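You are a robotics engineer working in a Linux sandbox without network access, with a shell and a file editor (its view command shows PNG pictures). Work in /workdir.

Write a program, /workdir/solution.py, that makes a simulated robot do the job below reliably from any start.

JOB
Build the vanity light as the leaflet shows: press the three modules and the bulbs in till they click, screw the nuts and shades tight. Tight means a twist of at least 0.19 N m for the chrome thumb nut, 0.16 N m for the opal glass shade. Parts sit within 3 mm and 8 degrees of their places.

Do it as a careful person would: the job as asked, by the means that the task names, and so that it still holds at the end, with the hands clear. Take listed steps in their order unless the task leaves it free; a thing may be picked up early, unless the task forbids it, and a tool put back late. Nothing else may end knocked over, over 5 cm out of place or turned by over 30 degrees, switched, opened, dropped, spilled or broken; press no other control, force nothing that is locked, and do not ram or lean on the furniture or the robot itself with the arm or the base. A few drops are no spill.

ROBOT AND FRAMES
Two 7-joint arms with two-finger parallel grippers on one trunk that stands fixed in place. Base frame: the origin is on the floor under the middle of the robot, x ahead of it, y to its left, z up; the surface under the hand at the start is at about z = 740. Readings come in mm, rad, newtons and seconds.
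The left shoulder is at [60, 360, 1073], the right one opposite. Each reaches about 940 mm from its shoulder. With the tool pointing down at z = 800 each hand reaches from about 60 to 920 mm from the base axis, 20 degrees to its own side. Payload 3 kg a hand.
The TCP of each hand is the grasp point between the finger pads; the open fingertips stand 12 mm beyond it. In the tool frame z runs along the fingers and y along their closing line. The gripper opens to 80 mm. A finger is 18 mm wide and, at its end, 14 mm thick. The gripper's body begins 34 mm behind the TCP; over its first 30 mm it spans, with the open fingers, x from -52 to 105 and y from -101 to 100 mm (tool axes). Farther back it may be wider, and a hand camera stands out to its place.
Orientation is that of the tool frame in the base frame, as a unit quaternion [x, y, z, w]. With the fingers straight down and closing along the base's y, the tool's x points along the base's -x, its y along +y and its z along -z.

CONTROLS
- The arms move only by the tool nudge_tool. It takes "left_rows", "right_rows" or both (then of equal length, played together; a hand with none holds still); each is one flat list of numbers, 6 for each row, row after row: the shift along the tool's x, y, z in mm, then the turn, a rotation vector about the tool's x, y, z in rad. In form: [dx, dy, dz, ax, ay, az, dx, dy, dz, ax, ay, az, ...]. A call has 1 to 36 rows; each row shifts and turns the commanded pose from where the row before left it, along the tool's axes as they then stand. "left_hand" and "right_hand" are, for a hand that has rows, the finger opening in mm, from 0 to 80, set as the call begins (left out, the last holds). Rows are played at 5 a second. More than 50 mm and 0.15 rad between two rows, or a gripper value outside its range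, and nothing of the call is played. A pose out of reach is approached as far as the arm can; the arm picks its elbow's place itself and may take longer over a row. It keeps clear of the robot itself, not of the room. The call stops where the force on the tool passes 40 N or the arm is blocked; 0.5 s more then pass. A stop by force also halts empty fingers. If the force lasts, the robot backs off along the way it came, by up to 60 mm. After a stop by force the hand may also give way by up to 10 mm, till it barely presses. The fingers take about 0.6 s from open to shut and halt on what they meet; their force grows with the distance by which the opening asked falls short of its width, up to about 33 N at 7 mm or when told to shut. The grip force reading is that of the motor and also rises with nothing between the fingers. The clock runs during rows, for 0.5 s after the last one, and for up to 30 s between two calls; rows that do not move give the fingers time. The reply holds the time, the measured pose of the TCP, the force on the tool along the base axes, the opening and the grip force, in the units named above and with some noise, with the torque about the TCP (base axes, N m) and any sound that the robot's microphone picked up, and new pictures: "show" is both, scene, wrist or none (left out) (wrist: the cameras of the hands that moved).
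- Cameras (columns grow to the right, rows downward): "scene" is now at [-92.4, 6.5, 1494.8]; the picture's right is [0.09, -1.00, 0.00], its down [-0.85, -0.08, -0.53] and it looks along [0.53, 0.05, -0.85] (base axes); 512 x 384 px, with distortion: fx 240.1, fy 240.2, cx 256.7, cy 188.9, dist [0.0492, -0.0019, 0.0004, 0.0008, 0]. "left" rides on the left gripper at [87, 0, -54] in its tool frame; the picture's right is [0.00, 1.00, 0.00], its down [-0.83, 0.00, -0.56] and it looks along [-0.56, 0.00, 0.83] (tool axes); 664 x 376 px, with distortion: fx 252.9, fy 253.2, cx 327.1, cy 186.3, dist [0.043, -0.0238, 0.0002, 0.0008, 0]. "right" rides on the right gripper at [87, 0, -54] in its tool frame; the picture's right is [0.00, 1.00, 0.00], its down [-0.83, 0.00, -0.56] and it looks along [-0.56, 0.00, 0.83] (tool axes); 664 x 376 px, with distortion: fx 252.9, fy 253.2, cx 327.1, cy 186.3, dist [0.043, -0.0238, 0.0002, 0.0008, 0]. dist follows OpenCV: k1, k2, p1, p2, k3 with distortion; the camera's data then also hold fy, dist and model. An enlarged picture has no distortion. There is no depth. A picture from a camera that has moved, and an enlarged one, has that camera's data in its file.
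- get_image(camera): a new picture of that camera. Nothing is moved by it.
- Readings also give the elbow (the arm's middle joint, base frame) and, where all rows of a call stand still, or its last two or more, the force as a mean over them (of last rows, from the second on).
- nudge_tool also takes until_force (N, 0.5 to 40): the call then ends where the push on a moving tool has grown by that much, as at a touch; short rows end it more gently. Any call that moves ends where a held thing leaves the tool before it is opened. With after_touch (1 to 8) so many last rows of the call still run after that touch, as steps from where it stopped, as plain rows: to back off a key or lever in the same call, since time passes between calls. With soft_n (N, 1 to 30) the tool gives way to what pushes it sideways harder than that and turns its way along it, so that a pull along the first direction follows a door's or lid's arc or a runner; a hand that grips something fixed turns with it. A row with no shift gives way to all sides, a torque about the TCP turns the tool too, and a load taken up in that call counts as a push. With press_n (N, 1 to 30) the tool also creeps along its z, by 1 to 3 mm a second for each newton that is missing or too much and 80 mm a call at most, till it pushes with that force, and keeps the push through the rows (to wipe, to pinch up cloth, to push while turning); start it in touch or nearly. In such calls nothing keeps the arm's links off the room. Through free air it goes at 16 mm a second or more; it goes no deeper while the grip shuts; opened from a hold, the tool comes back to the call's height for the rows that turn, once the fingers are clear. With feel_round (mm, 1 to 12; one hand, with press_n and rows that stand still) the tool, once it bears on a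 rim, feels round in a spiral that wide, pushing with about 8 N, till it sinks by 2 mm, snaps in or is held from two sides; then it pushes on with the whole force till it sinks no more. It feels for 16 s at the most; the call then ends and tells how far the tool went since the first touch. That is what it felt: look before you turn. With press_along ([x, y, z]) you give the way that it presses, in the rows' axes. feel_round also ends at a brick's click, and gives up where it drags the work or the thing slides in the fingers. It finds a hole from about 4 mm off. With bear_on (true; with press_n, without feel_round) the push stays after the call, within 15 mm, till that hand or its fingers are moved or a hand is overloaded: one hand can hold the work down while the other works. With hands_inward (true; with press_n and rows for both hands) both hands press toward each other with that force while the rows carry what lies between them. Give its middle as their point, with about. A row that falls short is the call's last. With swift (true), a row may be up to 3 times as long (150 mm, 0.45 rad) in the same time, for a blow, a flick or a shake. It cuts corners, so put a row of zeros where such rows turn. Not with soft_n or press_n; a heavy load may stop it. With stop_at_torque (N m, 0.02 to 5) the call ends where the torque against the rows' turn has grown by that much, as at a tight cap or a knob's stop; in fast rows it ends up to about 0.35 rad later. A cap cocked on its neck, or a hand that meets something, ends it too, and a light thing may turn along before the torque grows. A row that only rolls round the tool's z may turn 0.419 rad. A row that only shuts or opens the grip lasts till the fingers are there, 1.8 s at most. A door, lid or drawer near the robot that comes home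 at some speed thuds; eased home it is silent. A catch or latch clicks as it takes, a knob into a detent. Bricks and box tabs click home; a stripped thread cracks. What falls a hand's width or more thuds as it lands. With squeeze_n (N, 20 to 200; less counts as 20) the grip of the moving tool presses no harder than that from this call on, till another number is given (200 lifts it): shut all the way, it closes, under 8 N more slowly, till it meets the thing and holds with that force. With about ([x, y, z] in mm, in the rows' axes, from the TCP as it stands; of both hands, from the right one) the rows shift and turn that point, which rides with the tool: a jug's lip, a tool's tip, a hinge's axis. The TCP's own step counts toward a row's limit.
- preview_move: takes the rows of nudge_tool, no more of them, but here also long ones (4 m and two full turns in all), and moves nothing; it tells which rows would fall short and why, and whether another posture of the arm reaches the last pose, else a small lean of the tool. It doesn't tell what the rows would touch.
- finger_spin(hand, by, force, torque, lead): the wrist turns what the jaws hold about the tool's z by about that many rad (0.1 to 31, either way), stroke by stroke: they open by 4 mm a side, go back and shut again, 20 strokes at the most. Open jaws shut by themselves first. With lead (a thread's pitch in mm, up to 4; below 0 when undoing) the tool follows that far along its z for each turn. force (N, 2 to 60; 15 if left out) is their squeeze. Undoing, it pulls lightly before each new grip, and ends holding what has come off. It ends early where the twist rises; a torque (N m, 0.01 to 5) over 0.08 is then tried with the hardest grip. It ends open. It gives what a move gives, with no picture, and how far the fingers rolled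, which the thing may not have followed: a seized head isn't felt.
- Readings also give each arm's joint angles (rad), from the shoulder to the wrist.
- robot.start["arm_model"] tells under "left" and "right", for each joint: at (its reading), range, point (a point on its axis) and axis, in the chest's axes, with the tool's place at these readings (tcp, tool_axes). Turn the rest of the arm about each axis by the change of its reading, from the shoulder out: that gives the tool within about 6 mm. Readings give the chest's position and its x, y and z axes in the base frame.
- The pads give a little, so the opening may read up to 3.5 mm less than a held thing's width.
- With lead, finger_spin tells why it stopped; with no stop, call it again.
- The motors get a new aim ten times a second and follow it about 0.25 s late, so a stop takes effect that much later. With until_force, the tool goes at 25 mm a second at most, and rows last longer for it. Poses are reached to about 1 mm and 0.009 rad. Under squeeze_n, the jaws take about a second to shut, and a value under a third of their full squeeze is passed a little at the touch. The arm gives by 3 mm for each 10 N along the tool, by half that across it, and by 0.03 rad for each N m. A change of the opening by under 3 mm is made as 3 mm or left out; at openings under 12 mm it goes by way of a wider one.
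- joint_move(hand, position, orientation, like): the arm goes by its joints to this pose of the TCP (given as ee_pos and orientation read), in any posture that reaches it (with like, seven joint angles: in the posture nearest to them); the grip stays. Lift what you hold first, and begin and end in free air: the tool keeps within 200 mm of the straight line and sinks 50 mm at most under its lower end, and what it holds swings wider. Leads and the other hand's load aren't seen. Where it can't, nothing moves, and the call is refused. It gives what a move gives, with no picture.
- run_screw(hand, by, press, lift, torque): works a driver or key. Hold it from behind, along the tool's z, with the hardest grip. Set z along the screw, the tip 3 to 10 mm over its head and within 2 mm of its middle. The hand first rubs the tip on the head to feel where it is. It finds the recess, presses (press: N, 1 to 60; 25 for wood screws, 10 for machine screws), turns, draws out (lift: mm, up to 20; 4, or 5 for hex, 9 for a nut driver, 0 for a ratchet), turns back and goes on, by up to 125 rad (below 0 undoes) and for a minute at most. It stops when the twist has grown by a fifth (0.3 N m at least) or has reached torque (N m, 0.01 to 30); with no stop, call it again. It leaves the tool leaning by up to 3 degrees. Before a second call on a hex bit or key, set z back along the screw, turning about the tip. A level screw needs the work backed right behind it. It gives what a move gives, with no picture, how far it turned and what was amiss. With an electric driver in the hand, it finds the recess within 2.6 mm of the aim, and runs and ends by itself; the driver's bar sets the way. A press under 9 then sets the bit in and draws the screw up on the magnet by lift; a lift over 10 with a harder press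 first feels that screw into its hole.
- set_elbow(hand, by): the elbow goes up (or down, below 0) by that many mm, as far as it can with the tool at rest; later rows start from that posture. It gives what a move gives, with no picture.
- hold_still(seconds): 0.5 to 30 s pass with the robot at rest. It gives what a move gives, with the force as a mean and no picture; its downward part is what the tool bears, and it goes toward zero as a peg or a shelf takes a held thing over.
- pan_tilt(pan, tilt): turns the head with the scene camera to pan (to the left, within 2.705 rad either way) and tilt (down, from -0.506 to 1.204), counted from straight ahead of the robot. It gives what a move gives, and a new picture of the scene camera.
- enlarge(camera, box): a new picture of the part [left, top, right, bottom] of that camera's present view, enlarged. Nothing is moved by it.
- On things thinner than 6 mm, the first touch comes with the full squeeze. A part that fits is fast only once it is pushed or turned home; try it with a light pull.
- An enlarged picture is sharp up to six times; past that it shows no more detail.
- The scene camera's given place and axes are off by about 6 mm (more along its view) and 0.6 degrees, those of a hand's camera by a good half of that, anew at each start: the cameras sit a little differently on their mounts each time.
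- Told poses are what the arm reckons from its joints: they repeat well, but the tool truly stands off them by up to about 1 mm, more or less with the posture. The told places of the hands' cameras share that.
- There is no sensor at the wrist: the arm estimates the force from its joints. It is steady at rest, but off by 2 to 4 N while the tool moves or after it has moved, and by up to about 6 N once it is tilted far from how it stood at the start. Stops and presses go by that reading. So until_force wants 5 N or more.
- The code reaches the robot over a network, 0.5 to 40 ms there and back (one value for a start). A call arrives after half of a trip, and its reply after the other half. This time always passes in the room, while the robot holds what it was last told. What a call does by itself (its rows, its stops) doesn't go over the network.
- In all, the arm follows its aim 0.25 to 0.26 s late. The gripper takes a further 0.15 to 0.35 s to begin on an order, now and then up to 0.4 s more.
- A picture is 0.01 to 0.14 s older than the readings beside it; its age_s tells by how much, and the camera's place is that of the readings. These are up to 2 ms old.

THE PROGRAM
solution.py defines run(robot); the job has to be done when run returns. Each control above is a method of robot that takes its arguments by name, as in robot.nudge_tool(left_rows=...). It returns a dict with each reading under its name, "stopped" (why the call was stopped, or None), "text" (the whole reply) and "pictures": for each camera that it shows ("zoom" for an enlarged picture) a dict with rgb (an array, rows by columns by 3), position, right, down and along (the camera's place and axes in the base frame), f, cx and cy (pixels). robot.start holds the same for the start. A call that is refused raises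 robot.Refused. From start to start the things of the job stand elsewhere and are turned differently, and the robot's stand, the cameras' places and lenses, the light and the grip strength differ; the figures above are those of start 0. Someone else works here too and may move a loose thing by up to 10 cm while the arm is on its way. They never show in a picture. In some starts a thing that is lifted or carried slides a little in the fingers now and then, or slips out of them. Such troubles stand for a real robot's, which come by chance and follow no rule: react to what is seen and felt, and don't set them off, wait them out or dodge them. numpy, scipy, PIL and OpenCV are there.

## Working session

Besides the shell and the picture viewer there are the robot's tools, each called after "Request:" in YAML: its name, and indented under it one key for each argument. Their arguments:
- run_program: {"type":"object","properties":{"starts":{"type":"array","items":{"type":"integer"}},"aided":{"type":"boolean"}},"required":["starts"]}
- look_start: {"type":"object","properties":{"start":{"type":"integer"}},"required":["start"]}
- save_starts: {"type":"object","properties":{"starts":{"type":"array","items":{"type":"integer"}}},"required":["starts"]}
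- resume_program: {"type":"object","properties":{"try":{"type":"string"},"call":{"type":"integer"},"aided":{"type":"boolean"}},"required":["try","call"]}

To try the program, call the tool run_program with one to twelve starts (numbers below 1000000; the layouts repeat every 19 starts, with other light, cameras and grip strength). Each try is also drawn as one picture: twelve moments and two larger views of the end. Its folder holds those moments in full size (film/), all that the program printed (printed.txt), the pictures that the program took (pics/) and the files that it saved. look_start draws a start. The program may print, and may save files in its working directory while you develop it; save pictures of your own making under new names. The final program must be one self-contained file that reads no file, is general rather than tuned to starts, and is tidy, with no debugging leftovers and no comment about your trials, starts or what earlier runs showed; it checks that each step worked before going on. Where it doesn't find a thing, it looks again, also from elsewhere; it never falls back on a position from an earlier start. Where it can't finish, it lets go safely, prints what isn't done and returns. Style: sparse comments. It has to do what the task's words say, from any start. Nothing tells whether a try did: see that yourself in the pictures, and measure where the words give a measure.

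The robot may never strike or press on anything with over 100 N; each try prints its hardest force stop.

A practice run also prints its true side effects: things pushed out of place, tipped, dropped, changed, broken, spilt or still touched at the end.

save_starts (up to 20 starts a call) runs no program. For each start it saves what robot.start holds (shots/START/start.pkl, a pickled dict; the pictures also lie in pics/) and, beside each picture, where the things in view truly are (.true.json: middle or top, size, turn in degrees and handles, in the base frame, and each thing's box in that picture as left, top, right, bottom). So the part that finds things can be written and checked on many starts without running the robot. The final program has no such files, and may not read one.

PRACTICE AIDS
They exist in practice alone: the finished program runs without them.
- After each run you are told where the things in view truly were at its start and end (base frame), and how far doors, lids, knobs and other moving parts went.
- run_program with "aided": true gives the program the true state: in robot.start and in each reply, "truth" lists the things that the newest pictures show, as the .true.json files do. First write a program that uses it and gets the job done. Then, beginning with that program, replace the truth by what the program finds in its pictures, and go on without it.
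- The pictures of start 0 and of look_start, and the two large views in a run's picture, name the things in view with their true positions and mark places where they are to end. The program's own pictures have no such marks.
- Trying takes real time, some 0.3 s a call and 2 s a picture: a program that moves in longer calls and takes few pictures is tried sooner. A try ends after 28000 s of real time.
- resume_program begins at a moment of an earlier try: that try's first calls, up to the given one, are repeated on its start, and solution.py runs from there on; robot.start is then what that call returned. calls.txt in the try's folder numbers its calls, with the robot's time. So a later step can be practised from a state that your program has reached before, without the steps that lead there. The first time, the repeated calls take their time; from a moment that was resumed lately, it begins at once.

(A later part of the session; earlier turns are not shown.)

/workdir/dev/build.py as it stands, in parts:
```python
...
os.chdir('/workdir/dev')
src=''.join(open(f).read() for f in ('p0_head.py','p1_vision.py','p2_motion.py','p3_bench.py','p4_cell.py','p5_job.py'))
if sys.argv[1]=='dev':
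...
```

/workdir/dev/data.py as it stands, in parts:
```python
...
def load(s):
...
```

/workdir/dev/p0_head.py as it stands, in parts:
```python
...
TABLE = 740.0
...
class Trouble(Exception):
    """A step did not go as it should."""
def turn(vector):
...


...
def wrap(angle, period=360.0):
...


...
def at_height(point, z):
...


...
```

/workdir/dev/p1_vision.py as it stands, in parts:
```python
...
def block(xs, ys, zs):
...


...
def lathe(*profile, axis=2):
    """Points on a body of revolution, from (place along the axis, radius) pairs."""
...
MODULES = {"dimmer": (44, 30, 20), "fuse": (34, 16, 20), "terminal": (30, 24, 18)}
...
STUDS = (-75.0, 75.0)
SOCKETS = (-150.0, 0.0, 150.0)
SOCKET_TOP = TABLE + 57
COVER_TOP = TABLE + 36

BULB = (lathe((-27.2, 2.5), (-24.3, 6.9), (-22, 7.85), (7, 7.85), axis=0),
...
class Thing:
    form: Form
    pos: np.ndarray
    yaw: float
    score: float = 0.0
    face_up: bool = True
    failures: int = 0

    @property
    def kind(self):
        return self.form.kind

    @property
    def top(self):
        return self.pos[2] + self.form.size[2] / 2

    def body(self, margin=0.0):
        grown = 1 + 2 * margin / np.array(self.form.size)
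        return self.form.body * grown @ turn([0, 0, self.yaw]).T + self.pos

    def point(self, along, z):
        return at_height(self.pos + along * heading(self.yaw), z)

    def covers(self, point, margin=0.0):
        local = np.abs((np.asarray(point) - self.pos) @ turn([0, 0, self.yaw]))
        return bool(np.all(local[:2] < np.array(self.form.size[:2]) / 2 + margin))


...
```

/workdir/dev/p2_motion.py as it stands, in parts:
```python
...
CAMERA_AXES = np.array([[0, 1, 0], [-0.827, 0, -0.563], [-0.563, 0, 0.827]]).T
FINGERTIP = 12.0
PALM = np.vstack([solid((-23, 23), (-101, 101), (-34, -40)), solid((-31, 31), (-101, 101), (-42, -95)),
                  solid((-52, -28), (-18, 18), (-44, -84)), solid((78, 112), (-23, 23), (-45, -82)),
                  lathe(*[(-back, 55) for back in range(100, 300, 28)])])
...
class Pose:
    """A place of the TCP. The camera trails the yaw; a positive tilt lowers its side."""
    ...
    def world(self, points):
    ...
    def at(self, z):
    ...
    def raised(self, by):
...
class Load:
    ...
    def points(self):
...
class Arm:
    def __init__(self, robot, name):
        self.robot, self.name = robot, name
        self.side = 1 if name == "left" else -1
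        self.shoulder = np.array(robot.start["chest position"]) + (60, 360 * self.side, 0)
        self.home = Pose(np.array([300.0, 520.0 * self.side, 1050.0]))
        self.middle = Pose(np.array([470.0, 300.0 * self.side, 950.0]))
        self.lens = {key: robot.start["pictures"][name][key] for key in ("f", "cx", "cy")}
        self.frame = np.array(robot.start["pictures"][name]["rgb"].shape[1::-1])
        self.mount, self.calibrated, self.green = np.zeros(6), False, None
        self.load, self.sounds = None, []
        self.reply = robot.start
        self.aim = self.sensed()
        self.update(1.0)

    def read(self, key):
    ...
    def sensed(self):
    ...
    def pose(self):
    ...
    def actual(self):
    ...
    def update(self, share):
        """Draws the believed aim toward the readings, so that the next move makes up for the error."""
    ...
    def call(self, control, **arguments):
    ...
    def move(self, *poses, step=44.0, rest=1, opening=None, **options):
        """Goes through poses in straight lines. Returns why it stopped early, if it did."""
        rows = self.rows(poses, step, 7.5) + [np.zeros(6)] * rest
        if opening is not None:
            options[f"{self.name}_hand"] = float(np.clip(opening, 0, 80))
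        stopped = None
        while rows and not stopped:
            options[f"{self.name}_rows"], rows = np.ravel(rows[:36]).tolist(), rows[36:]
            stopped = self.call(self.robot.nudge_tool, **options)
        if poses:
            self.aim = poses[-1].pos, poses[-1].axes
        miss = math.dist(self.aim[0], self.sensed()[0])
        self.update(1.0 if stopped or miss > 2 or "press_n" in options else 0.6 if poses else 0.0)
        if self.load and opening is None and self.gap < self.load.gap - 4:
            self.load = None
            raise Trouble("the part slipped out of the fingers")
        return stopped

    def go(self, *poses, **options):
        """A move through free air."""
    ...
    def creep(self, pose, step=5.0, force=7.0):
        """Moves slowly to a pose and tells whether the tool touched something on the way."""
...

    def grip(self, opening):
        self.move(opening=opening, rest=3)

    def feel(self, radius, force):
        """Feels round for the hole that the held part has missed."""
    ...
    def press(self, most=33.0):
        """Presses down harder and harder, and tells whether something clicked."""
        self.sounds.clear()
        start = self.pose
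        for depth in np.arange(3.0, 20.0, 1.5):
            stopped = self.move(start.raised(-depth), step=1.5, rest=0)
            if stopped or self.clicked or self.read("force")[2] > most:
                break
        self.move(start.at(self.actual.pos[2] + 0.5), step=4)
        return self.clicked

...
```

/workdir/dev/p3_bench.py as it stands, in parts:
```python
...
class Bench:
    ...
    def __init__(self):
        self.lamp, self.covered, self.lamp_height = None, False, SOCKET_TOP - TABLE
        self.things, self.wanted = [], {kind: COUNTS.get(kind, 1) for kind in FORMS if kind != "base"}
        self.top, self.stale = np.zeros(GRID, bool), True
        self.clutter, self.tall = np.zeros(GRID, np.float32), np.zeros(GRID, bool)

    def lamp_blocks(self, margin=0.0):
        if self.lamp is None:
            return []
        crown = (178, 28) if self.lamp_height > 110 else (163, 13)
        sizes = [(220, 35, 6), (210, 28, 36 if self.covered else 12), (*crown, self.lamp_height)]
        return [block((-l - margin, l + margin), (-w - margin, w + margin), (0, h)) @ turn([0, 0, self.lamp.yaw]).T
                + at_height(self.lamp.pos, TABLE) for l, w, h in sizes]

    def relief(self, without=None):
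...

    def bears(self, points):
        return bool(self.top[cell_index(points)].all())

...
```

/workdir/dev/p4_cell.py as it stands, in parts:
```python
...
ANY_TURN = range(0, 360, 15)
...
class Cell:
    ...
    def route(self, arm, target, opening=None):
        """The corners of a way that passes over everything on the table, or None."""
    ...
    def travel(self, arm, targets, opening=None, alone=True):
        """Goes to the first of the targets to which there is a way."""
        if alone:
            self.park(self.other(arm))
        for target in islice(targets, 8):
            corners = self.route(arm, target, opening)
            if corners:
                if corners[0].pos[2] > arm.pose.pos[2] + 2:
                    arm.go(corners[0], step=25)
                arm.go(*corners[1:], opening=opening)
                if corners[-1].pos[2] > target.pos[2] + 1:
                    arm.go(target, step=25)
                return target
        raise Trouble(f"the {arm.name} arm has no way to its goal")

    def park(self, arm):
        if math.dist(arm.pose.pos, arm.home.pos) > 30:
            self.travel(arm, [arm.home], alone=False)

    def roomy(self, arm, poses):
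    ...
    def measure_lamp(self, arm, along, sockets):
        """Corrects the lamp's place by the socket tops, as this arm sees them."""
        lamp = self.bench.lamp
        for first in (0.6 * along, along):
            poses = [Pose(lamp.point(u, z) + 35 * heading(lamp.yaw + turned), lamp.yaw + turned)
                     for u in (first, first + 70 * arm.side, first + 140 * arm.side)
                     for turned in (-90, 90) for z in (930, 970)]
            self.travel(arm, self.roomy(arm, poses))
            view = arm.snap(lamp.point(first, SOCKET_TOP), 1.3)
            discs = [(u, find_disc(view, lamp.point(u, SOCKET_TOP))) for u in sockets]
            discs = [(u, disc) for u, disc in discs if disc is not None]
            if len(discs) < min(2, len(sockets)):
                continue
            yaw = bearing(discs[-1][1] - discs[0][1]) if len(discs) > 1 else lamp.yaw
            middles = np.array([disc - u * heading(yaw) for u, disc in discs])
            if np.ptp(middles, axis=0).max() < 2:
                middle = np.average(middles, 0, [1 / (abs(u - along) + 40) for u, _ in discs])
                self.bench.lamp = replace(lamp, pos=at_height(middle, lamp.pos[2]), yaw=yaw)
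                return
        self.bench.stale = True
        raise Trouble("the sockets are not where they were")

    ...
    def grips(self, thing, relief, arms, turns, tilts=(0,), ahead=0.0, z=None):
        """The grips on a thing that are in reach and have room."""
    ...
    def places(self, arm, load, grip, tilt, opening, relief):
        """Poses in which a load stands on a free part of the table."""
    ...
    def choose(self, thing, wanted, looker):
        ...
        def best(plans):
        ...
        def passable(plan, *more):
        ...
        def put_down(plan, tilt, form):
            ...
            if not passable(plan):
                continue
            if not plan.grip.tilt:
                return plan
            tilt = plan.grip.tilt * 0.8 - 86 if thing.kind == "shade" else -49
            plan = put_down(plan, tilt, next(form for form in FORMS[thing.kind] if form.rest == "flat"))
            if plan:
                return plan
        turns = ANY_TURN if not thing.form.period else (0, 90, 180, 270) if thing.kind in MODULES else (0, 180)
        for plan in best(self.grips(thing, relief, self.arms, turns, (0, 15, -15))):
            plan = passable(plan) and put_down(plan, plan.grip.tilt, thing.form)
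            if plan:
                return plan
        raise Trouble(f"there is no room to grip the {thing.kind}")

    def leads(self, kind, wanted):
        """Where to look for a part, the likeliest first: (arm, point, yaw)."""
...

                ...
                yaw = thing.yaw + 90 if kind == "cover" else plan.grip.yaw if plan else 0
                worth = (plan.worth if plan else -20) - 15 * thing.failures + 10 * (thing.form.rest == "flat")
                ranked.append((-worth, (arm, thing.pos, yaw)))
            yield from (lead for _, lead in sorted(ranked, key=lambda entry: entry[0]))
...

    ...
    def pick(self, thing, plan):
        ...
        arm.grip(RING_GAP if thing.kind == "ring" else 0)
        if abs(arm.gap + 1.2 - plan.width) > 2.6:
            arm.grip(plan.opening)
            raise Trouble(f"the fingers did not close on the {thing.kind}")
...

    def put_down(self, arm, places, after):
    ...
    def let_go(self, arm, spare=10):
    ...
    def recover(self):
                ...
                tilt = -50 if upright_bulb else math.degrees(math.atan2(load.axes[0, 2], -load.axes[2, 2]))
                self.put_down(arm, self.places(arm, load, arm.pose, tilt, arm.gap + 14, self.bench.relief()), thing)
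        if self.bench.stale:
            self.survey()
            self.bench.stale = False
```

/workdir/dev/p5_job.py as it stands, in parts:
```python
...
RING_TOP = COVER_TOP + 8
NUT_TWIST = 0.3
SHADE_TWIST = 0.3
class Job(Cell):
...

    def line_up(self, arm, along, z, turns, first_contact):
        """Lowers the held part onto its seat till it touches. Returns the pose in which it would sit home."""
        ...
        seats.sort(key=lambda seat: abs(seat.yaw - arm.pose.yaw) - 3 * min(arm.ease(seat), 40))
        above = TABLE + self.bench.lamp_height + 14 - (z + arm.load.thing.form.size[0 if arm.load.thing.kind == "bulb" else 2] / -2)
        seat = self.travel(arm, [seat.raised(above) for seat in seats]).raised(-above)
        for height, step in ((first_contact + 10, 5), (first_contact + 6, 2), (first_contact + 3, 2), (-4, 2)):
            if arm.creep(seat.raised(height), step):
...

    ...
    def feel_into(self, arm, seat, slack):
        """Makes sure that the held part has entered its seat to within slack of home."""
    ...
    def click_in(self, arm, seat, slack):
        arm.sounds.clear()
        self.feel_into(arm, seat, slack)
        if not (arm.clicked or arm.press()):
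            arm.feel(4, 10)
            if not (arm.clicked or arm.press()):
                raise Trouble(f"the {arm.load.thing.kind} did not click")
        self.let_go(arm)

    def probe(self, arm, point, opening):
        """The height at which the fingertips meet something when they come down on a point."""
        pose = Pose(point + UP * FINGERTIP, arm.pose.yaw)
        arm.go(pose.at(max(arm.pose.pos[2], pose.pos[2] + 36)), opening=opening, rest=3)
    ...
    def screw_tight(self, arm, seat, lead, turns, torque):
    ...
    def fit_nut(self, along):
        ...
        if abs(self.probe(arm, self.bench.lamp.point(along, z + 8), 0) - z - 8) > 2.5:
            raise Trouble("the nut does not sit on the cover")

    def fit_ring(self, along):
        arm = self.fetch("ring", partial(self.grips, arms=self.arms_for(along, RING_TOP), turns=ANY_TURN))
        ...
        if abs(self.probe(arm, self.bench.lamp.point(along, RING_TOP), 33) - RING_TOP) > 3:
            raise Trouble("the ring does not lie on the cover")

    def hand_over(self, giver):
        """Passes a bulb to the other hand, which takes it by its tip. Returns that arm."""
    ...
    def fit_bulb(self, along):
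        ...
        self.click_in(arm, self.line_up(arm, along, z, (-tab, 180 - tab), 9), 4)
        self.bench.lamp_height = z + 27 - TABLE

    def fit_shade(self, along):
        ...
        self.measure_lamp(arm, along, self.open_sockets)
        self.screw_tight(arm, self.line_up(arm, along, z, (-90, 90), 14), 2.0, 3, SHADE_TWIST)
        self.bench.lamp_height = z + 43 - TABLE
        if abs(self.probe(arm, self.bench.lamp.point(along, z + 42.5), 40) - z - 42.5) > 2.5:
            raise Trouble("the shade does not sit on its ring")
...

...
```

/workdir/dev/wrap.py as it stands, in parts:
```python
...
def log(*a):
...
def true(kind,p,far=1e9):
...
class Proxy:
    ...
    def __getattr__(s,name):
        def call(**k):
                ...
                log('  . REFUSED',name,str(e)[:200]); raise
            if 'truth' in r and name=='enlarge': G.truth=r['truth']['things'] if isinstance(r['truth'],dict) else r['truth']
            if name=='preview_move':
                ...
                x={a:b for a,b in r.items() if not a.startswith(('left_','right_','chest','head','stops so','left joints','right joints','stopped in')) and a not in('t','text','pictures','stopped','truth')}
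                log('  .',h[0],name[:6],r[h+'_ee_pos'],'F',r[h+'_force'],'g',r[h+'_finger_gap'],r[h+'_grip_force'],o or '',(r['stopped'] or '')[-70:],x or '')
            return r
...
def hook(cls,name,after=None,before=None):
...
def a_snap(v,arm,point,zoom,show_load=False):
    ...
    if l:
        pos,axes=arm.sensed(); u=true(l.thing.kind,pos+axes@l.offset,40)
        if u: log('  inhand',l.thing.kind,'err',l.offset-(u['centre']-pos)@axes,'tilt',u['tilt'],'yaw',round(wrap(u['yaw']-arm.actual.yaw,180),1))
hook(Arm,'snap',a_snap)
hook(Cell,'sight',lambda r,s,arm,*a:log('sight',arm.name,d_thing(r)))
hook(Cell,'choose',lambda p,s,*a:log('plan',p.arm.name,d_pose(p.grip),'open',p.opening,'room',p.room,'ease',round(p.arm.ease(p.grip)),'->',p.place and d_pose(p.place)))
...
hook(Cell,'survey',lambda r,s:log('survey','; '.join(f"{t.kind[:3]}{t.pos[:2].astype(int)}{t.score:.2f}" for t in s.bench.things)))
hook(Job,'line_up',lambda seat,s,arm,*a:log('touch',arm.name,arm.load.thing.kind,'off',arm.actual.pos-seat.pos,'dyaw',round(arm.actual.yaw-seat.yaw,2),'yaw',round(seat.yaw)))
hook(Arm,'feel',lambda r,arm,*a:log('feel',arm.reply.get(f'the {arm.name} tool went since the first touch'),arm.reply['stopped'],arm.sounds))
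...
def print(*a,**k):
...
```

```bash
cd /workdir/runs; sed -n '/^\[404 /,/^\[432 /p' 018_start0/log.txt | cut -c1-260 | awk '!s[substr($0,12)]++' | head -16; grep -h "g 4[01]\.[0-9] .*41.5" 018_start*/log.txt | cut -c1-150; grep -h "\(left\|right\)_hand': 0.0" 018_start[01]/log.txt | awk '{for(i=1;i<=NF;i++) if($i=="g") print $(i+1),$(i+2)}' | tr '\n' ';'
```

```text
[404 t843]   . r nudge_ [408.4, -64.9, 928.2] F [0.1, -1.0, -1.3] g 33.5 0.0   
[406 t846]   . r nudge_ [300.2, -520.9, 1049.1] F [1.6, 0.8, 0.2] g 33.5 0.0   
[408 t852]   . l nudge_ [591.8, -62.6, 928.6] F [-1.4, 1.4, -1.0] g 14.6 33.1   
[409 t852]   inhand bulb err [-0.8  0.5 -0.7] tilt 1 yaw 1.3
[409 t852] lamp [559.   26.6] 89.34 true ([558.0, 27.0, 768.0], -91.0)
[410 t852]   . preview left hand would fall short: row 2, 3 (row 2: joint 1 at its end (1 is at the shoulder); short by 93.0 mm and 0.681 rad; another posture of the arm reaches the l
[412 t852]   . preview left hand would fall short: row 3, 4 (row 3: joint 1, 7 at its end (1 is at the shoulder); short by 55.0 mm and 0.087 rad; another posture of the arm reaches th
[413 t852]   . preview left hand would fall short: row 4, 5 (row 4: joint 1, 7 at its end (1 is at the shoulder); short by 98.0 mm and 0.0 rad; another posture of the arm reaches the 
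[415 t852]   . preview left hand would fall short: row 2, 3 (row 2: joint 1 at its end (1 is at the shoulder); short by 95.0 mm and 0.681 rad; another posture of the arm reaches the l
[416 t852]   . preview left hand would fall short: row 4, 5 (row 4: joint 1, 7 at its end (1 is at the shoulder); short by 99.0 mm and 0.0 rad; another posture of the arm reaches the 
[417 t852]   . preview left hand would fall short: row 3, 4 (row 3: joint 1, 7 at its end (1 is at the shoulder); short by 56.0 mm and 0.087 rad; another posture of the arm reaches th
[418 t852]   . preview left hand would fall short: row 4, 5 (row 4: joint 1, 7 at its end (1 is at the shoulder); short by 101.0 mm and 0.0 rad; another posture of the arm reaches the
[419 t852]   . preview left hand would fall short: row 2, 3, 4, 5, 6 (row 2: joint 1 at its end (1 is at the shoulder); short by 19.0 mm and 0.454 rad; another posture of the arm reac
[420 t852]   . preview left hand would fall short: row 5, 6 (row 5: joint 1 at its end (1 is at the shoulder); short by 45.0 mm and 0.209 rad; another posture of the arm reaches the l
[423 t852]   . preview left hand would fall short: row 7, 8 (row 7: joint 1 at its end (1 is at the shoulder); short by 45.0 mm and 0.0 rad; another posture of the arm reaches the las
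[424 t852]   . preview left hand would fall short: row 2, 3, 4, 5, 6 (row 2: joint 1 at its end (1 is at the shoulder); short by 20.0 mm and 0.454 rad; another posture of the arm reac
[285 t680]   . l nudge_ [641.3, 132.2, 762.0] F [-1.9, 0.2, 0.0] g 40.0 1.4 {'left_hand': 41.5}  
[329 t745]   . r nudge_ [639.0, -18.2, 763.5] F [1.8, -0.3, 1.4] g 41.5 0.5 {'right_hand': 41.5}  
[360 t783]   . l nudge_ [642.2, 130.9, 762.5] F [-0.7, -0.3, 1.4] g 41.5 1.2 {'left_hand': 41.5}  
[292 t720]   . l nudge_ [633.0, 45.6, 762.8] F [-1.5, -0.5, 1.3] g 41.7 0.6 {'left_hand': 41.5}  
[323 t768]   . r nudge_ [635.9, -100.4, 766.2] F [-0.5, -0.7, -0.3] g 41.3 0.7 {'right_hand': 41.5}  
[352 t806]   . r nudge_ [634.4, -26.5, 763.4] F [-0.2, -0.1, 0.4] g 41.7 1.3 {'right_hand': 41.5}  
29.1 33.3;33.2 33.0;15.2 33.0;23.2 32.7;55.8 33.0;24.8 32.6;0.0 25.9;25.1 33.4;0.0 25.6;15.8 32.7;14.3 32.3;29.2 28.9;19.1 29.2;33.1 28.4;15.2 29.3;23.0 28.9;55.8 29.0;25.4 29.3;0.0 22.5;24.6 28.7;0.0 22.3;16.0 29.4;14.4 28.7;15.2 29.3;16.0 29.5;14.8 29.0;
```

```bash
cd /workdir; cat > solution.py <<'EOF'
import numpy as np
def run(robot):
    r=robot.hold_still(seconds=0.5)
    for h in ('left','right'): print(h,r[h+'_ee_pos'],r[h+'_joint angles'],r[h+'_elbow'])
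    print([ (j['range']) for j in (robot.start.get('arm_model') or {}).get('left',{}).get('joints',[])])
    for by in (200,-100,-100,400):
        r=robot.set_elbow(hand='left',by=by); print(by,r['left_ee_pos'],r['left_joint angles'],r['left_elbow'],r['stopped'],r['t'])
        print(robot.preview_move(left_rows=[0,0,0,0,0,-0.8]*2)['text'][:150])
        print(robot.preview_move(left_rows=[0,0,0,0,0,0.8]*2)['text'][:150])
EOF
python3 - <<'EOF'
import pickle,glob
s=pickle.load(open(glob.glob('/workdir/shots/*/start.pkl')[0],'rb'))
m=s['arm_model']['left']; print(type(m), list(m)[:9] if isinstance(m,dict) else '')
for j in (m['joints'] if 'joints' in m else m): print(j)
print(m.get('tcp'),m.get('tool_axes'))
EOF
```

```text
<class 'dict'> ['at', 'range', 'point', 'axis', 'slides', 'tcp', 'tool_axes']
at
range
point
axis
slides
tcp
tool_axes
[617.7, 300.5, -78.3] [[-1.0, -0.0022, -0.0017], [-0.0022, 1.0, 0.0004], [0.0017, 0.0004, -1.0]]
```

Request:
resume_program:
  try: "018_start0"
  call: 409

```text
start 0: the program ran to its end; ended at 857 s after 13 calls; force stops 0; side effects: lb bulb is still touched; picture: runs/019_start0/film.png
truly, at the start (base frame, mm): lamp base middle [560.0, 26.0, 768.0], turned -91.0 degrees; chrome cover middle [426.0, 91.0, 755.0], turned -91.0 degrees; black seal ring middle [641.0, 132.0, 753.0], turned -91.0 degrees; black seal ring middle [640.0, 58.0, 753.0], turned -91.0 degrees; black seal ring middle [638.0, -16.0, 753.0], turned -91.0 degrees; black dimmer module middle [442.0, -165.0, 750.0], turned -95.0 degrees; red fuse carrier middle [394.0, -324.0, 748.0], turned -104.0 degrees; blue terminal block middle [538.0, -276.0, 749.0], turned 62.0 degrees; chrome thumb nut middle [347.0, -54.0, 748.0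], turned 173.0 degrees; chrome thumb nut middle [720.0, 184.0, 748.0], turned 110.0 degrees; capsule bulb middle [466.0, -254.0, 748.0], turned -89.0 degrees; capsule bulb middle [670.0, -326.0, 748.0], turned 73.0 degrees; capsule bulb middle [665.0, -155.0, 748.0], turned -144.0 degrees; opal glass shade middle [719.0, 265.0, 767.0], turned 107.0 degrees; opal glass shade middle [521.0, 462.0, 767.0], turned 107.0 degrees; opal glass shade middle [531.0, 311.0, 767.0], turned -83.0 degrees
truly, at the end (base frame, mm): lamp base middle [558.0, 27.0, 768.0], turned -91.0 degrees; chrome cover middle [558.0, 27.0, 761.0], turned -91.0 degrees; black seal ring middle [560.0, 176.0, 780.0], turned -90.0 degrees; black seal ring middle [556.0, -123.0, 780.0], turned -112.0 degrees; black seal ring middle [558.0, 27.0, 780.0], turned -99.0 degrees; chrome thumb nut middle [557.0, -48.0, 784.0], turned 157.0 degrees; chrome thumb nut middle [559.0, 102.0, 784.0], turned 171.0 degrees; capsule bulb middle [591.0, -63.0, 910.0], turned 0.0 degrees; capsule bulb middle [670.0, -326.0, 748.0], turned 73.0 degrees; capsule bulb middle [665.0, -155.0, 748.0], turned -144.0 degrees; opal glass shade middle [719.0, 265.0, 767.0], turned 107.0 degrees; opal glass shade middle [521.0, 462.0, 767.0], turned 107.0 degrees; opal glass shade middle [531.0, 311.0, 767.0], turned -83.0 degrees; oak seal rest middle [641.0, 53.0, 744.0], turned -91.0 degrees; leaflet middle [841.0, -84.0, 873.0], turned -96.0 degrees; oak bulb rack middle [605.0, -285.0, 748.0], turned -90.0 degrees
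left [591.7, -62.7, 929.1] [2.859, -1.346, -1.627, 1.581, -1.356, 1.515, 1.262] [380.0, 367.2, 1138.9]
right [300.2, -520.3, 1049.0] [-2.71, 1.302, 2.286, 2.782, -0.813, 1.539, 0.159] [-178.3, -538.0, 1208.9]
[]
200 [591.7, -62.7, 929.1] [2.859, -1.346, -1.627, 1.581, -1.356, 1.515, 1.262] [380.0, 367.2, 1138.9] None 853.9
left hand would fall short: row 2 (row 2: joint 1, 7 at its end (1 is at the shoulder); short by 1.0 mm and 0.768 rad; another posture of the arm reac
every row is in reach
-100 [592.2, -62.1, 928.8] [2.855, -1.464, -1.525, 1.578, -1.471, 1.614, 1.274] [383.9, 369.0, 1110.0] None 854.9
left hand would fall short: row 2 (row 2: joint 1, 7 at its end (1 is at the shoulder); short by 1.0 mm and 0.768 rad; another posture of the arm reac
every row is in reach
-100 [592.1, -62.2, 929.0] [2.855, -1.464, -1.527, 1.58, -1.471, 1.613, 1.274] [383.9, 369.0, 1110.0] None 855.7
left hand would fall short: row 2 (row 2: joint 1, 7 at its end (1 is at the shoulder); short by 1.0 mm and 0.768 rad; another posture of the arm reac
every row is in reach
400 [591.9, -62.6, 928.9] [2.857, -1.342, -1.63, 1.583, -1.349, 1.51, 1.26] [379.9, 367.8, 1140.1] None 856.6
left hand would fall short: row 2 (row 2: joint 1, 7 at its end (1 is at the shoulder); short by 1.0 mm and 0.768 rad; another posture of the arm reac
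every row is in reach
```

```bash
cd /workdir; cat > solution.py <<'EOF'
import numpy as np
def run(robot):
    for h,p,like in (('right',[300,-520,1050],[-0.6,-0.6,0,2.7,0,1.0,-0.6]),('left',[470,300,980],[0.15,-0.1,0,2.4,0,0.9,0.15])):
        try:
            r=robot.joint_move(hand=h,position=p,orientation=[0,1,0,0],like=like); print(h,r[h+'_ee_pos'],r[h+'_joint angles'],r[h+'_elbow'],r['stopped'],r['t'],r['text'][:200])
        except robot.Refused as e: print(h,'refused',e)
    for by in (200,-100,-100,400):
        r=robot.set_elbow(hand='left',by=by); print(by,r['left_ee_pos'],r['left_joint angles'],r['left_elbow'],r['stopped'],r['t'])
EOF
python3 - <<'EOF'
import pickle,glob
s=pickle.load(open(glob.glob('/workdir/shots/*/start.pkl')[0],'rb'))
m=s['arm_model']['left']
for k in m: print(k,m[k])
EOF
```

```text
at [0.08988, 0.12357, 0.01676, 2.1204, -0.00332, 0.89605, 0.11083]
range [[-2.86234, 2.86234], [-1.72788, 1.72788], [-2.86234, 2.86234], [0.10472, 3.03687], [-2.86234, 2.86234], [-0.57596, 3.12414], [-3.64774, 2.07694]]
point [[60.0, 360.0, 0.0], [60.0, 360.0, 0.0], [98.8, 356.5, 313.6], [180.2, 347.8, 303.4], [529.8, 310.0, 128.5], [529.8, 310.0, 128.5], [617.5, 300.5, 21.7]]
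axis [[0.0, 0.0, -1.0], [0.0898, 0.996, 0.0], [-0.1227, 0.0111, -0.9924], [0.1064, 0.9943, -0.0021], [-0.7773, 0.0845, 0.6234], [0.1085, 0.9941, 0.0005], [-0.0017, -0.0004, 1.0]]
slides [False, False, False, False, False, False, False]
tcp [617.7, 300.5, -78.3]
tool_axes [[-1.0, -0.0022, -0.0017], [-0.0022, 1.0, 0.0004], [0.0017, 0.0004, -1.0]]
```

Request:
resume_program:
  try: "018_start0"
  call: 409

```text
start 0: the program ran to its end; ended at 870 s after 6 calls; force stops 0; side effects: lb bulb is still touched; picture: runs/020_start0/film.png
truly, at the start (base frame, mm): lamp base middle [560.0, 26.0, 768.0], turned -91.0 degrees; chrome cover middle [426.0, 91.0, 755.0], turned -91.0 degrees; black seal ring middle [641.0, 132.0, 753.0], turned -91.0 degrees; black seal ring middle [640.0, 58.0, 753.0], turned -91.0 degrees; black seal ring middle [638.0, -16.0, 753.0], turned -91.0 degrees; black dimmer module middle [442.0, -165.0, 750.0], turned -95.0 degrees; red fuse carrier middle [394.0, -324.0, 748.0], turned -104.0 degrees; blue terminal block middle [538.0, -276.0, 749.0], turned 62.0 degrees; chrome thumb nut middle [347.0, -54.0, 748.0], turned 173.0 degrees; chrome thumb nut middle [720.0, 184.0, 748.0], turned 110.0 degrees; capsule bulb middle [466.0, -254.0, 748.0], turned -89.0 degrees; capsule bulb middle [670.0, -326.0, 748.0], turned 73.0 degrees; capsule bulb middle [665.0, -155.0, 748.0], turned -144.0 degrees; opal glass shade middle [719.0, 265.0, 767.0], turned 107.0 degrees; opal glass shade middle [521.0, 462.0, 767.0], turned 107.0 degrees; opal glass shade middle [531.0, 311.0, 767.0], turned -83.0 degrees
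truly, at the end (base frame, mm): lamp base middle [558.0, 27.0, 768.0], turned -91.0 degrees; chrome cover middle [558.0, 27.0, 761.0], turned -91.0 degrees; black seal ring middle [560.0, 176.0, 780.0], turned -90.0 degrees; black seal ring middle [556.0, -123.0, 780.0], turned -112.0 degrees; black seal ring middle [558.0, 27.0, 780.0], turned -99.0 degrees; chrome thumb nut middle [557.0, -48.0, 784.0], turned 157.0 degrees; chrome thumb nut middle [559.0, 102.0, 784.0], turned 171.0 degrees; capsule bulb middle [469.0, 300.0, 961.0], turned 1.0 degrees; capsule bulb middle [670.0, -326.0, 748.0], turned 73.0 degrees; capsule bulb middle [665.0, -155.0, 748.0], turned -144.0 degrees; opal glass shade middle [719.0, 265.0, 767.0], turned 107.0 degrees; opal glass shade middle [521.0, 462.0, 767.0], turned 107.0 degrees; opal glass shade middle [531.0, 311.0, 767.0], turned -83.0 degrees; oak seal rest middle [641.0, 53.0, 744.0], turned -91.0 degrees
right [299.7, -520.0, 1049.9] [-0.579, -0.85, -0.007, 2.855, -0.009, 1.134, -0.583] [-94.0, -259.9, 1343.1] None 857.6 t: 857.6
left_ee_pos: [591.2, -62.8, 928.9]
left_orientation: [0.012, 1.0, 0.003, 0.004]
left_force: [-1.3, 0.3, -0.6]
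left_ft_torque: [-0.19, -0.25, -0.13]
left_finger_gap: 14.3
left_grip_force: 32.7
left [470.0, 300.2, 980.0] [0.023, -0.272, 0.126, 2.625, 0.044, 0.782, 0.11] [53.9, 350.1, 1399.0] None 863.0 t: 863.0
left_ee_pos: [470.0, 300.2, 980.0]
left_orientation: [0.002, 1.0, 0.002, 0.003]
left_force: [0.1, 0.1, 0.5]
left_ft_torque: [-0.16, -0.16, -0.11]
left_finger_gap: 14.3
left_grip_force: 33.1
l
200 [470.0, 300.1, 980.2] [0.023, -0.272, 0.126, 2.625, 0.044, 0.784, 0.11] [53.9, 350.1, 1399.0] None 863.8
-100 [470.4, 299.9, 980.1] [-1.141, -0.841, 1.251, 2.552, 0.899, 1.131, -0.517] [40.9, 128.8, 1302.9] None 866.1
-100 [470.3, 300.0, 980.2] [-1.274, -1.187, 1.295, 2.519, 1.129, 1.41, -0.668] [53.0, 65.0, 1211.9] None 867.3
400 [470.2, 300.3, 980.0] [-0.286, -0.295, 0.44, 2.62, 0.173, 0.794, 0.019] [51.0, 321.0, 1397.0] None 869.6
```

```bash
cd /workdir/dev; cat > ed.py <<'EOF'
def sub(f,a,b):
    f='/workdir/dev/'+f
    s=open(f).read(); assert s.count(a)==1,(f,a,s.count(a)); open(f,'w').write(s.replace(a,b))
EOF
python3 - <<'EOF'
from ed import sub
# motion
sub('p2_motion.py','''        self.load, self.sounds = None, []
''','''        self.load, self.lost, self.sounds = None, None, []
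''')
sub('p2_motion.py','''        if self.load and opening is None and self.gap < self.load.gap - 4:
            self.load = None
            raise Trouble("the part slipped out of the fingers")
        return stopped
''','''        if self.load and ("left the tool" in (stopped or "") or self.gap < self.load.gap - 4):
            thing, middle = self.load.thing, self.actual.world(self.load.offset)
            self.load, self.lost = None, replace(thing, pos=at_height(middle, thing.pos[2]), failures=-2)
            raise Trouble(f"the {thing.kind} slipped out of the fingers")
        return stopped
''')
sub('p2_motion.py','''        self.sounds.clear()
        start = self.pose
''','''        start = self.pose
''')
sub('p2_motion.py','''    def grip(self, opening):
''','''    @property
    def wound(self):
        """Whether the shoulder has turned over, which leaves little room in its joints."""
        angles = self.read("joint angles")
        return max(abs(angles[0]), abs(angles[2])) > 1.8

    def unwind(self):
        """Goes by the joints to the arm's natural posture."""
        self.go(self.pose.at(max(self.pose.pos[2], 960)), step=25)
        self.call(self.robot.joint_move, hand=self.name, position=self.middle.pos.tolist(),
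                  orientation=Rotation.from_matrix(self.middle.axes).as_quat().tolist(), like=NATURAL_POSTURE)
        self.update(1.0)

    def grip(self, opening):
''')
sub('p2_motion.py','''FINGERTIP = 12.0
''','''FINGERTIP = 12.0
NATURAL_POSTURE = [0.0, -0.3, 0.0, 2.6, 0.0, 0.8, 0.0]
''')
sub('p2_motion.py',"Pose(np.array([470.0, 300.0 * self.side, 950.0]))","Pose(np.array([450.0, 340.0 * self.side, 1000.0]))")
# bench
sub('p3_bench.py','''        self.lamp, self.covered, self.lamp_height = None, False, SOCKET_TOP - TABLE
''','''        self.lamp, self.covered = None, False
        self.posts = [(along, 13, SOCKET_TOP) for along in SOCKETS] + [(along, 4, STUD_TOP) for along in STUDS]
''')
sub('p3_bench.py','''        crown = (178, 28) if self.lamp_height > 110 else (163, 13)
        sizes = [(220, 35, 6), (210, 28, 36 if self.covered else 12), (*crown, self.lamp_height)]
        return [block((-l - margin, l + margin), (-w - margin, w + margin), (0, h)) @ turn([0, 0, self.lamp.yaw]).T
                + at_height(self.lamp.pos, TABLE) for l, w, h in sizes]
''','''        slabs = [(220, 35, TABLE + 6), (210, 28, COVER_TOP) if self.covered else (130, 18, TABLE + 28)]
        shapes = [block((-a - margin, a + margin), (-b - margin, b + margin), (TABLE, top)) for a, b, top in slabs]
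        shapes += [lathe((TABLE, r + margin), (top, r + margin)) + (along, 0, 0) for along, r, top in self.posts]
        return [shape @ turn([0, 0, self.lamp.yaw]).T + at_height(self.lamp.pos, 0) for shape in shapes]
''')
sub('p1_vision.py','''COVER_TOP = TABLE + 36
''','''STUD_TOP = TABLE + 51
COVER_TOP = TABLE + 36
''')
# cell
sub('p4_cell.py','''        for target in islice(targets, 8):
            corners = self.route(arm, target, opening)
            if corners:
                if corners[0].pos[2] > arm.pose.pos[2] + 2:
                    arm.go(corners[0], step=25)
                arm.go(*corners[1:], opening=opening)
                if corners[-1].pos[2] > target.pos[2] + 1:
                    arm.go(target, step=25)
                return target
        raise Trouble(f"the {arm.name} arm has no way to its goal")

    def park(self, arm):
        if math.dist(arm.pose.pos, arm.home.pos) > 30:
            self.travel(arm, [arm.home], alone=False)
''','''        targets = list(islice(targets, 8))
        for again in (False, True):
            if again and targets:
                arm.unwind()
            for target in targets:
                corners = self.route(arm, target, opening)
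                if corners:
                    if corners[0].pos[2] > arm.pose.pos[2] + 2:
                        arm.go(corners[0], step=25)
                    arm.go(*corners[1:], opening=opening)
                    if corners[-1].pos[2] > target.pos[2] + 1:
                        arm.go(target, step=25)
                    return target
        raise Trouble(f"the {arm.name} arm has no way to its goal")

    def straighten(self, arm):
        if arm.wound:
            self.travel(arm, [arm.middle], alone=False)
        if arm.wound:
            arm.unwind()

    def park(self, arm):
        if math.dist(arm.pose.pos, arm.home.pos) > 30:
            self.straighten(arm)
            self.travel(arm, [arm.home], alone=False)
''')
sub('p4_cell.py','''        turns = ANY_TURN if not thing.form.period else (0, 90, 180, 270) if thing.kind in MODULES else (0, 180)
        for plan in best(self.grips(thing, relief, self.arms, turns, (0, 15, -15))):
            plan = passable(plan) and put_down(plan, plan.grip.tilt, thing.form)
            if plan:
                return plan
        raise Trouble(f"there is no room to grip the {thing.kind}")
''','''        turns = ANY_TURN if not thing.form.period else (0, 90, 180, 270) if thing.form.size[0] < 60 else (0, 180)
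        for plan in best(self.grips(thing, relief, self.arms, turns, (0, 15, -15, 30, -30))):
            plan = passable(plan) and put_down(plan, plan.grip.tilt, thing.form)
            if plan:
                return plan
        thing.failures += 1
        raise Trouble(f"there is no room to grip the {thing.kind}")
''')
sub('p4_cell.py','''                worth = (plan.worth if plan else -20) - 15 * thing.failures + 10 * (thing.form.rest == "flat")
''','''                worth = 100 * (thing.form.rest == "flat") - 150 * thing.failures - self.bench.gap_to_lamp(thing)
''')
sub('p3_bench.py','''    def bears(''','''    def gap_to_lamp(self, thing):
        local = np.abs((thing.pos - self.lamp.pos) @ turn([0, 0, self.lamp.yaw]))
        return math.hypot(max(local[0] - SOCKETS[-1], 0), local[1])

    def bears(''')
sub('p4_cell.py','''        if abs(arm.gap + 1.2 - plan.width) > 2.6:
''','''        if thing.kind != "ring" and abs(arm.gap + 1.2 - plan.width) > 2.6:
''')
sub('p4_cell.py','''                self.put_down(arm, self.places(arm, load, arm.pose, tilt, arm.gap + 14, self.bench.relief()), thing)
''','''                self.put_down(arm, self.places(arm, load, arm.pose, tilt, arm.gap + 14, self.bench.relief()), thing)
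            if arm.lost:
                self.bench.things.append(arm.lost)
                arm.lost = None
            self.straighten(arm)
''')
# job
sub('p5_job.py','''    def line_up(self, arm, along, z, turns, first_contact):''','''    def line_up(self, arm, along, z, turns, first_contact, clear=SOCKET_TOP + 14):''')
sub('p5_job.py','''        above = TABLE + self.bench.lamp_height + 14 - (z + arm.load.thing.form.size[0 if arm.load.thing.kind == "bulb" else 2] / -2)
        seat = self.travel(arm, [seat.raised(above) for seat in seats]).raised(-above)
''','''        above = clear - z + np.ptp(arm.load.points[:, 2]) / 2
        seat = self.travel(arm, [seat.raised(above) for seat in seats]).raised(-above)
        arm.sounds.clear()
''')
sub('p5_job.py','''        arm.sounds.clear()
        self.feel_into(arm, seat, slack)
        if not (arm.clicked or arm.press()):
            arm.feel(4, 10)
            if not (arm.clicked or arm.press()):
                raise Trouble(f"the {arm.load.thing.kind} did not click")
        self.let_go(arm)
''','''        self.feel_into(arm, seat, slack)
        if not (arm.clicked or arm.press()):
            arm.feel(4, 10)
            if not (arm.clicked or arm.press()):
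                if not arm.creep(arm.pose.raised(14), 1, 6):
                    raise Trouble(f"the {arm.load.thing.kind} did not click")
                arm.creep(seat.raised(-3), 1)
                arm.press()
        self.let_go(arm)
''')
sub('p5_job.py','''            raise Trouble("the nut does not sit on the cover")
''','''            raise Trouble("the nut does not sit on the cover")
        self.bench.posts.append((along, 13, z + 8))
''')
sub('p5_job.py','''            raise Trouble("the ring does not lie on the cover")
''','''            raise Trouble("the ring does not lie on the cover")
        self.bench.posts.append((along, 22, RING_TOP))
''')
sub('p5_job.py','''        self.bench.lamp_height = z + 27 - TABLE
''','''        self.bench.posts.append((along, 9, BULB_TOP))
''')
sub('p5_job.py','''        self.screw_tight(arm, self.line_up(arm, along, z, (-90, 90), 14), 2.0, 3, SHADE_TWIST)
        self.bench.lamp_height = z + 43 - TABLE
''','''        self.screw_tight(arm, self.line_up(arm, along, z, (-90, 90), 14, BULB_TOP + 12), 2.0, 3, SHADE_TWIST)
        self.bench.posts.append((along, 27, z + 43))
''')
sub('p5_job.py','''NUT_TWIST''' + ''' = 0.3
''','''BULB_TOP = SOCKET_TOP + 46
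NUT_TWIST = 0.3
''')
sub('p5_job.py',"(-90,  90)","(-90, 90)")
# wrapper
sub('wrap.py',"if 'truth' in r and name=='enlarge':","if 'truth' in r:")
sub('wrap.py',"r[h+'_grip_force'],o or ''","r[h+'_grip_force'],'q',np.array(r[h+'_joint angles'])[[0,1,2,6]],o or ''")
sub('wrap.py','''    if l:
        pos,axes=arm.sensed(); u=true(l.thing.kind,pos+axes@l.offset,40)
        if u: log('  inhand',l.thing.kind,'err',l.offset-(u['centre']-pos)@axes,'tilt',u['tilt'],'yaw',round(wrap(u['yaw']-arm.actual.yaw,180),1))
''','''    inhand(arm)
def inhand(arm):
    l=arm.load
    if l:
        pos,axes=arm.sensed(); u=true(l.thing.kind,pos+axes@l.offset,40)
        if u:
            e=l.offset-(u['centre']-pos)@axes
            log('  inhand',l.thing.kind,'err',e,'tilt',u['tilt'],'yaw',round(wrap(u['yaw']-arm.actual.yaw,180),1),'SLID' if np.abs(e).max()>2.3 else '')
''')
sub('wrap.py',"hook(Arm,'snap',a_snap)","hook(Arm,'snap',a_snap)\nhook(Arm,'unwind',lambda r,arm:log('unwind',arm.name))")
sub('wrap.py',"lambda seat,s,arm,*a:log('touch'","lambda seat,s,arm,*a:inhand(arm) or log('touch'")
EOF
cat > L <<'EOF'
#!/bin/bash
# L run [from-pattern] : high-level log
grep -v "  \. " /workdir/runs/$1/log.txt | sed -n "/${2:-.}/,\$p" | sed 's/stopped in row [0-9]* (.* hand): //; s/; the commanded pose.*one//; s/the twist at the wrist //' | cut -c1-${W:-170}
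EOF
cat > D <<'EOF'
#!/bin/bash
# D run from to : all lines of calls from..to
awk -v a=$2 -v b=$3 '{n=substr($1,2)+0} n>=a&&n<=b' /workdir/runs/$1/log.txt | sed "s/ommanded pose now lies on the row's line, as far along as the tool got/TOUCH/; s/; the commanded pose is now the measured one//; s/nudge_ //; s/the \(left\|right\) tool went since the first touch/went/" | cut -c1-${W:-200}
EOF
chmod +x L D; ./build.py dev
```

```text
1601 lines
```

Request:
run_program:
  starts: [0,1,2,3]
  aided: true

```text
start 0: the program ran to its end; ended at 1386 s after 881 calls; force stops 0; side effects: none; picture: runs/021_start0/film.png
truly, at the start (base frame, mm): lamp base middle [560.0, 26.0, 768.0], turned -91.0 degrees; chrome cover middle [426.0, 91.0, 755.0], turned -91.0 degrees; black seal ring middle [641.0, 132.0, 753.0], turned -91.0 degrees; black seal ring middle [640.0, 58.0, 753.0], turned -91.0 degrees; black seal ring middle [638.0, -16.0, 753.0], turned -91.0 degrees; black dimmer module middle [442.0, -165.0, 750.0], turned -95.0 degrees; red fuse carrier middle [394.0, -324.0, 748.0], turned -104.0 degrees; blue terminal block middle [538.0, -276.0, 749.0], turned 62.0 degrees; chrome thumb nut middle [347.0, -54.0, 748.0], turned 173.0 degrees; chrome thumb nut middle [720.0, 184.0, 748.0], turned 110.0 degrees; capsule bulb middle [466.0, -254.0, 748.0], turned -89.0 degrees; capsule bulb middle [670.0, -326.0, 748.0], turned 73.0 degrees; capsule bulb middle [665.0, -155.0, 748.0], turned -144.0 degrees; opal glass shade middle [719.0, 265.0, 767.0], turned 107.0 degrees; opal glass shade middle [521.0, 462.0, 767.0], turned 107.0 degrees; opal glass shade middle [531.0, 311.0, 767.0], turned -83.0 degrees
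truly, at the end (base frame, mm): lamp base middle [559.0, 26.0, 768.0], turned -91.0 degrees; chrome cover middle [558.0, 27.0, 761.0], turned -91.0 degrees; black seal ring middle [561.0, 176.0, 780.0], turned -86.0 degrees; black seal ring middle [557.0, -123.0, 780.0], turned -118.0 degrees; black seal ring middle [558.0, 27.0, 780.0], turned -97.0 degrees; chrome thumb nut middle [560.0, 101.0, 784.0], turned 156.0 degrees; chrome thumb nut middle [558.0, -49.0, 784.0], turned 159.0 degrees; capsule bulb middle [557.0, -124.0, 815.0], turned -88.0 degrees; capsule bulb middle [489.0, -319.0, 748.0], turned 100.0 degrees; capsule bulb middle [665.0, -155.0, 748.0], turned -144.0 degrees; opal glass shade middle [719.0, 265.0, 767.0], turned 107.0 degrees; opal glass shade middle [521.0, 462.0, 767.0], turned 107.0 degrees; opal glass shade middle [531.0, 311.0, 767.0], turned -83.0 degrees
the fuse has been moved; trying again
there is no room to grip the bulb; trying again
the bulb did not click; trying again
there is no room to grip the bulb; trying again
the bulb did not click; trying again
there is no room to grip the bulb; trying again
the bulb did not click; trying again
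there is no room to grip the bulb; trying again
not fitted: bulb, bulb, shade, shade, shade

start 1: the program ran to its end; ended at 1517 s after 715 calls; force stops 0; side effects: none; picture: runs/021_start1/film.png
truly, at the start (base frame, mm): lamp base middle [508.0, -33.0, 768.0], turned -91.0 degrees; chrome cover middle [371.0, -100.0, 755.0], turned -86.0 degrees; black seal ring middle [632.0, 48.0, 753.0], turned -88.0 degrees; black seal ring middle [634.0, -26.0, 753.0], turned -88.0 degrees; black seal ring middle [637.0, -100.0, 753.0], turned -88.0 degrees; black dimmer module middle [712.0, -383.0, 750.0], turned -91.0 degrees; red fuse carrier middle [622.0, -403.0, 748.0], turned 118.0 degrees; blue terminal block middle [470.0, -288.0, 749.0], turned -52.0 degrees; chrome thumb nut middle [349.0, -529.0, 748.0], turned 56.0 degrees; chrome thumb nut middle [447.0, 246.0, 748.0], turned 70.0 degrees; capsule bulb middle [600.0, -305.0, 751.0], turned -34.0 degrees; capsule bulb middle [513.0, -521.0, 748.0], turned -114.0 degrees; capsule bulb middle [440.0, -134.0, 748.0], turned -41.0 degrees; opal glass shade middle [404.0, 345.0, 767.0], turned 53.0 degrees; opal glass shade middle [616.0, 163.0, 767.0], turned -64.0 degrees; opal glass shade middle [612.0, 293.0, 767.0], turned 163.0 degrees
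truly, at the end (base frame, mm): lamp base middle [506.0, -35.0, 768.0], turned -91.0 degrees; chrome cover middle [505.0, -35.0, 761.0], turned -91.0 degrees; black seal ring middle [504.0, -184.0, 780.0], turned -48.0 degrees; black seal ring middle [505.0, -35.0, 780.0], turned -91.0 degrees; black seal ring middle [508.0, 115.0, 780.0], turned -91.0 degrees; chrome thumb nut middle [507.0, 40.0, 784.0], turned 34.0 degrees; chrome thumb nut middle [505.0, -109.0, 784.0], turned -33.0 degrees; capsule bulb middle [506.0, -35.0, 815.0], turned -89.0 degrees; capsule bulb middle [508.0, 115.0, 815.0], turned -87.0 degrees; opal glass shade middle [508.0, 115.0, 826.0], turned -61.0 degrees; opal glass shade middle [503.0, -184.0, 826.0], turned 78.0 degrees; opal glass shade middle [506.0, -35.0, 826.0], turned 64.0 degrees; oak bulb rack middle [555.0, -385.0, 748.0], turned -90.0 degrees
the vanity light is built

start 2: the program ran to its end; ended at 942 s after 455 calls; force stops 0; side effects: none; picture: runs/021_start2/film.png
truly, at the start (base frame, mm): lamp base middle [656.0, 48.0, 768.0], turned -95.0 degrees; chrome cover middle [534.0, 77.0, 755.0], turned -95.0 degrees; black seal ring middle [760.0, 122.0, 753.0], turned -86.0 degrees; black seal ring middle [765.0, 48.0, 753.0], turned -86.0 degrees; black seal ring middle [770.0, -26.0, 753.0], turned -86.0 degrees; black dimmer module middle [523.0, -197.0, 750.0], turned -179.0 degrees; red fuse carrier middle [496.0, -361.0, 748.0], turned -51.0 degrees; blue terminal block middle [817.0, -277.0, 749.0], turned -111.0 degrees; chrome thumb nut middle [793.0, -168.0, 748.0], turned 68.0 degrees; chrome thumb nut middle [590.0, 355.0, 748.0], turned 157.0 degrees; capsule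 bulb middle [439.0, -125.0, 748.0], turned -107.0 degrees; capsule bulb middle [588.0, -251.0, 748.0], turned -96.0 degrees; capsule bulb middle [444.0, -180.0, 748.0], turned 54.0 degrees; opal glass shade middle [688.0, 354.0, 767.0], turned -12.0 degrees; opal glass shade middle [507.0, 380.0, 767.0], turned 153.0 degrees; opal glass shade middle [845.0, 381.0, 767.0], turned -19.0 degrees
truly, at the end (base frame, mm): lamp base middle [654.0, 47.0, 768.0], turned -95.0 degrees; chrome cover middle [653.0, 47.0, 761.0], turned -95.0 degrees; black seal ring middle [760.0, 122.0, 753.0], turned -86.0 degrees; black seal ring middle [765.0, 48.0, 753.0], turned -86.0 degrees; black seal ring middle [770.0, -26.0, 753.0], turned -86.0 degrees; blue terminal block middle [644.0, -62.0, 757.0], turned -95.0 degrees; chrome thumb nut middle [647.0, -28.0, 784.0], turned 83.0 degrees; chrome thumb nut middle [660.0, 121.0, 784.0], turned 146.0 degrees; capsule bulb middle [439.0, -125.0, 748.0], turned -107.0 degrees; capsule bulb middle [588.0, -251.0, 748.0], turned -96.0 degrees; capsule bulb middle [444.0, -180.0, 748.0], turned 54.0 degrees; opal glass shade middle [688.0, 354.0, 767.0], turned -12.0 degrees; opal glass shade middle [507.0, 380.0, 767.0], turned 153.0 degrees; opal glass shade middle [845.0, 381.0, 767.0], turned -19.0 degrees
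the nut did not come tight; trying again
the lamp's base is not in sight; trying again
the lamp's base is not in sight; trying again
the lamp's base is not in sight; trying again
the lamp's base is not in sight; trying again
the lamp's base is not in sight; trying again
not fitted: nut, ring, ring, ring, bulb, bulb, bulb, shade, shade, shade

start 3: the program ran to its end; ended at 869 s after 389 calls; force stops 3, the hardest at 40 N; side effects: none; picture: runs/021_start3/film.png
truly, at the start (base frame, mm): lamp base middle [543.0, 9.0, 768.0], turned -95.0 degrees; chrome cover middle [402.0, -12.0, 755.0], turned -89.0 degrees; black seal ring middle [667.0, 99.0, 753.0], turned -99.0 degrees; black seal ring middle [656.0, 26.0, 753.0], turned -99.0 degrees; black seal ring middle [644.0, -47.0, 753.0], turned -99.0 degrees; black dimmer module middle [673.0, -440.0, 750.0], turned 110.0 degrees; red fuse carrier middle [394.0, -425.0, 748.0], turned 124.0 degrees; blue terminal block middle [517.0, -409.0, 749.0], turned -91.0 degrees; chrome thumb nut middle [672.0, -311.0, 748.0], turned 158.0 degrees; chrome thumb nut middle [685.0, 335.0, 748.0], turned -175.0 degrees; capsule bulb middle [664.0, -223.0, 748.0], turned 14.0 degrees; capsule bulb middle [629.0, -149.0, 748.0], turned -70.0 degrees; capsule bulb middle [515.0, -264.0, 748.0], turned -164.0 degrees; opal glass shade middle [619.0, 433.0, 767.0], turned -169.0 degrees; opal glass shade middle [567.0, 318.0, 767.0], turned 0.0 degrees; opal glass shade middle [772.0, 274.0, 767.0], turned 78.0 degrees
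truly, at the end (base frame, mm): lamp base middle [541.0, 8.0, 768.0], turned -95.0 degrees; chrome cover middle [540.0, 9.0, 761.0], turned -95.0 degrees; black seal ring middle [667.0, 101.0, 753.0], turned -99.0 degrees; black seal ring middle [528.0, -142.0, 780.0], turned -124.0 degrees; black seal ring middle [645.0, -46.0, 753.0], turned -96.0 degrees; chrome thumb nut middle [534.0, -67.0, 784.0], turned 140.0 degrees; chrome thumb nut middle [548.0, 83.0, 784.0], turned -149.0 degrees; capsule bulb middle [664.0, -223.0, 748.0], turned 14.0 degrees; capsule bulb middle [629.0, -149.0, 748.0], turned -70.0 degrees; capsule bulb middle [515.0, -264.0, 748.0], turned -164.0 degrees; opal glass shade middle [619.0, 433.0, 767.0], turned -169.0 degrees; opal glass shade middle [567.0, 318.0, 767.0], turned 0.0 degrees; opal glass shade middle [772.0, 274.0, 767.0], turned 78.0 degrees
the nut has been moved; trying again
the ring does not lie on the cover; trying again
there is no room to grip the ring; trying again
there is no room to grip the ring; trying again
there is no room to grip the ring; trying again
there is no room to grip the ring; trying again
there is no room to grip the ring; trying again
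there is no room to grip the ring; trying again
not fitted: ring, ring, bulb, bulb, bulb, shade, shade, shade
```

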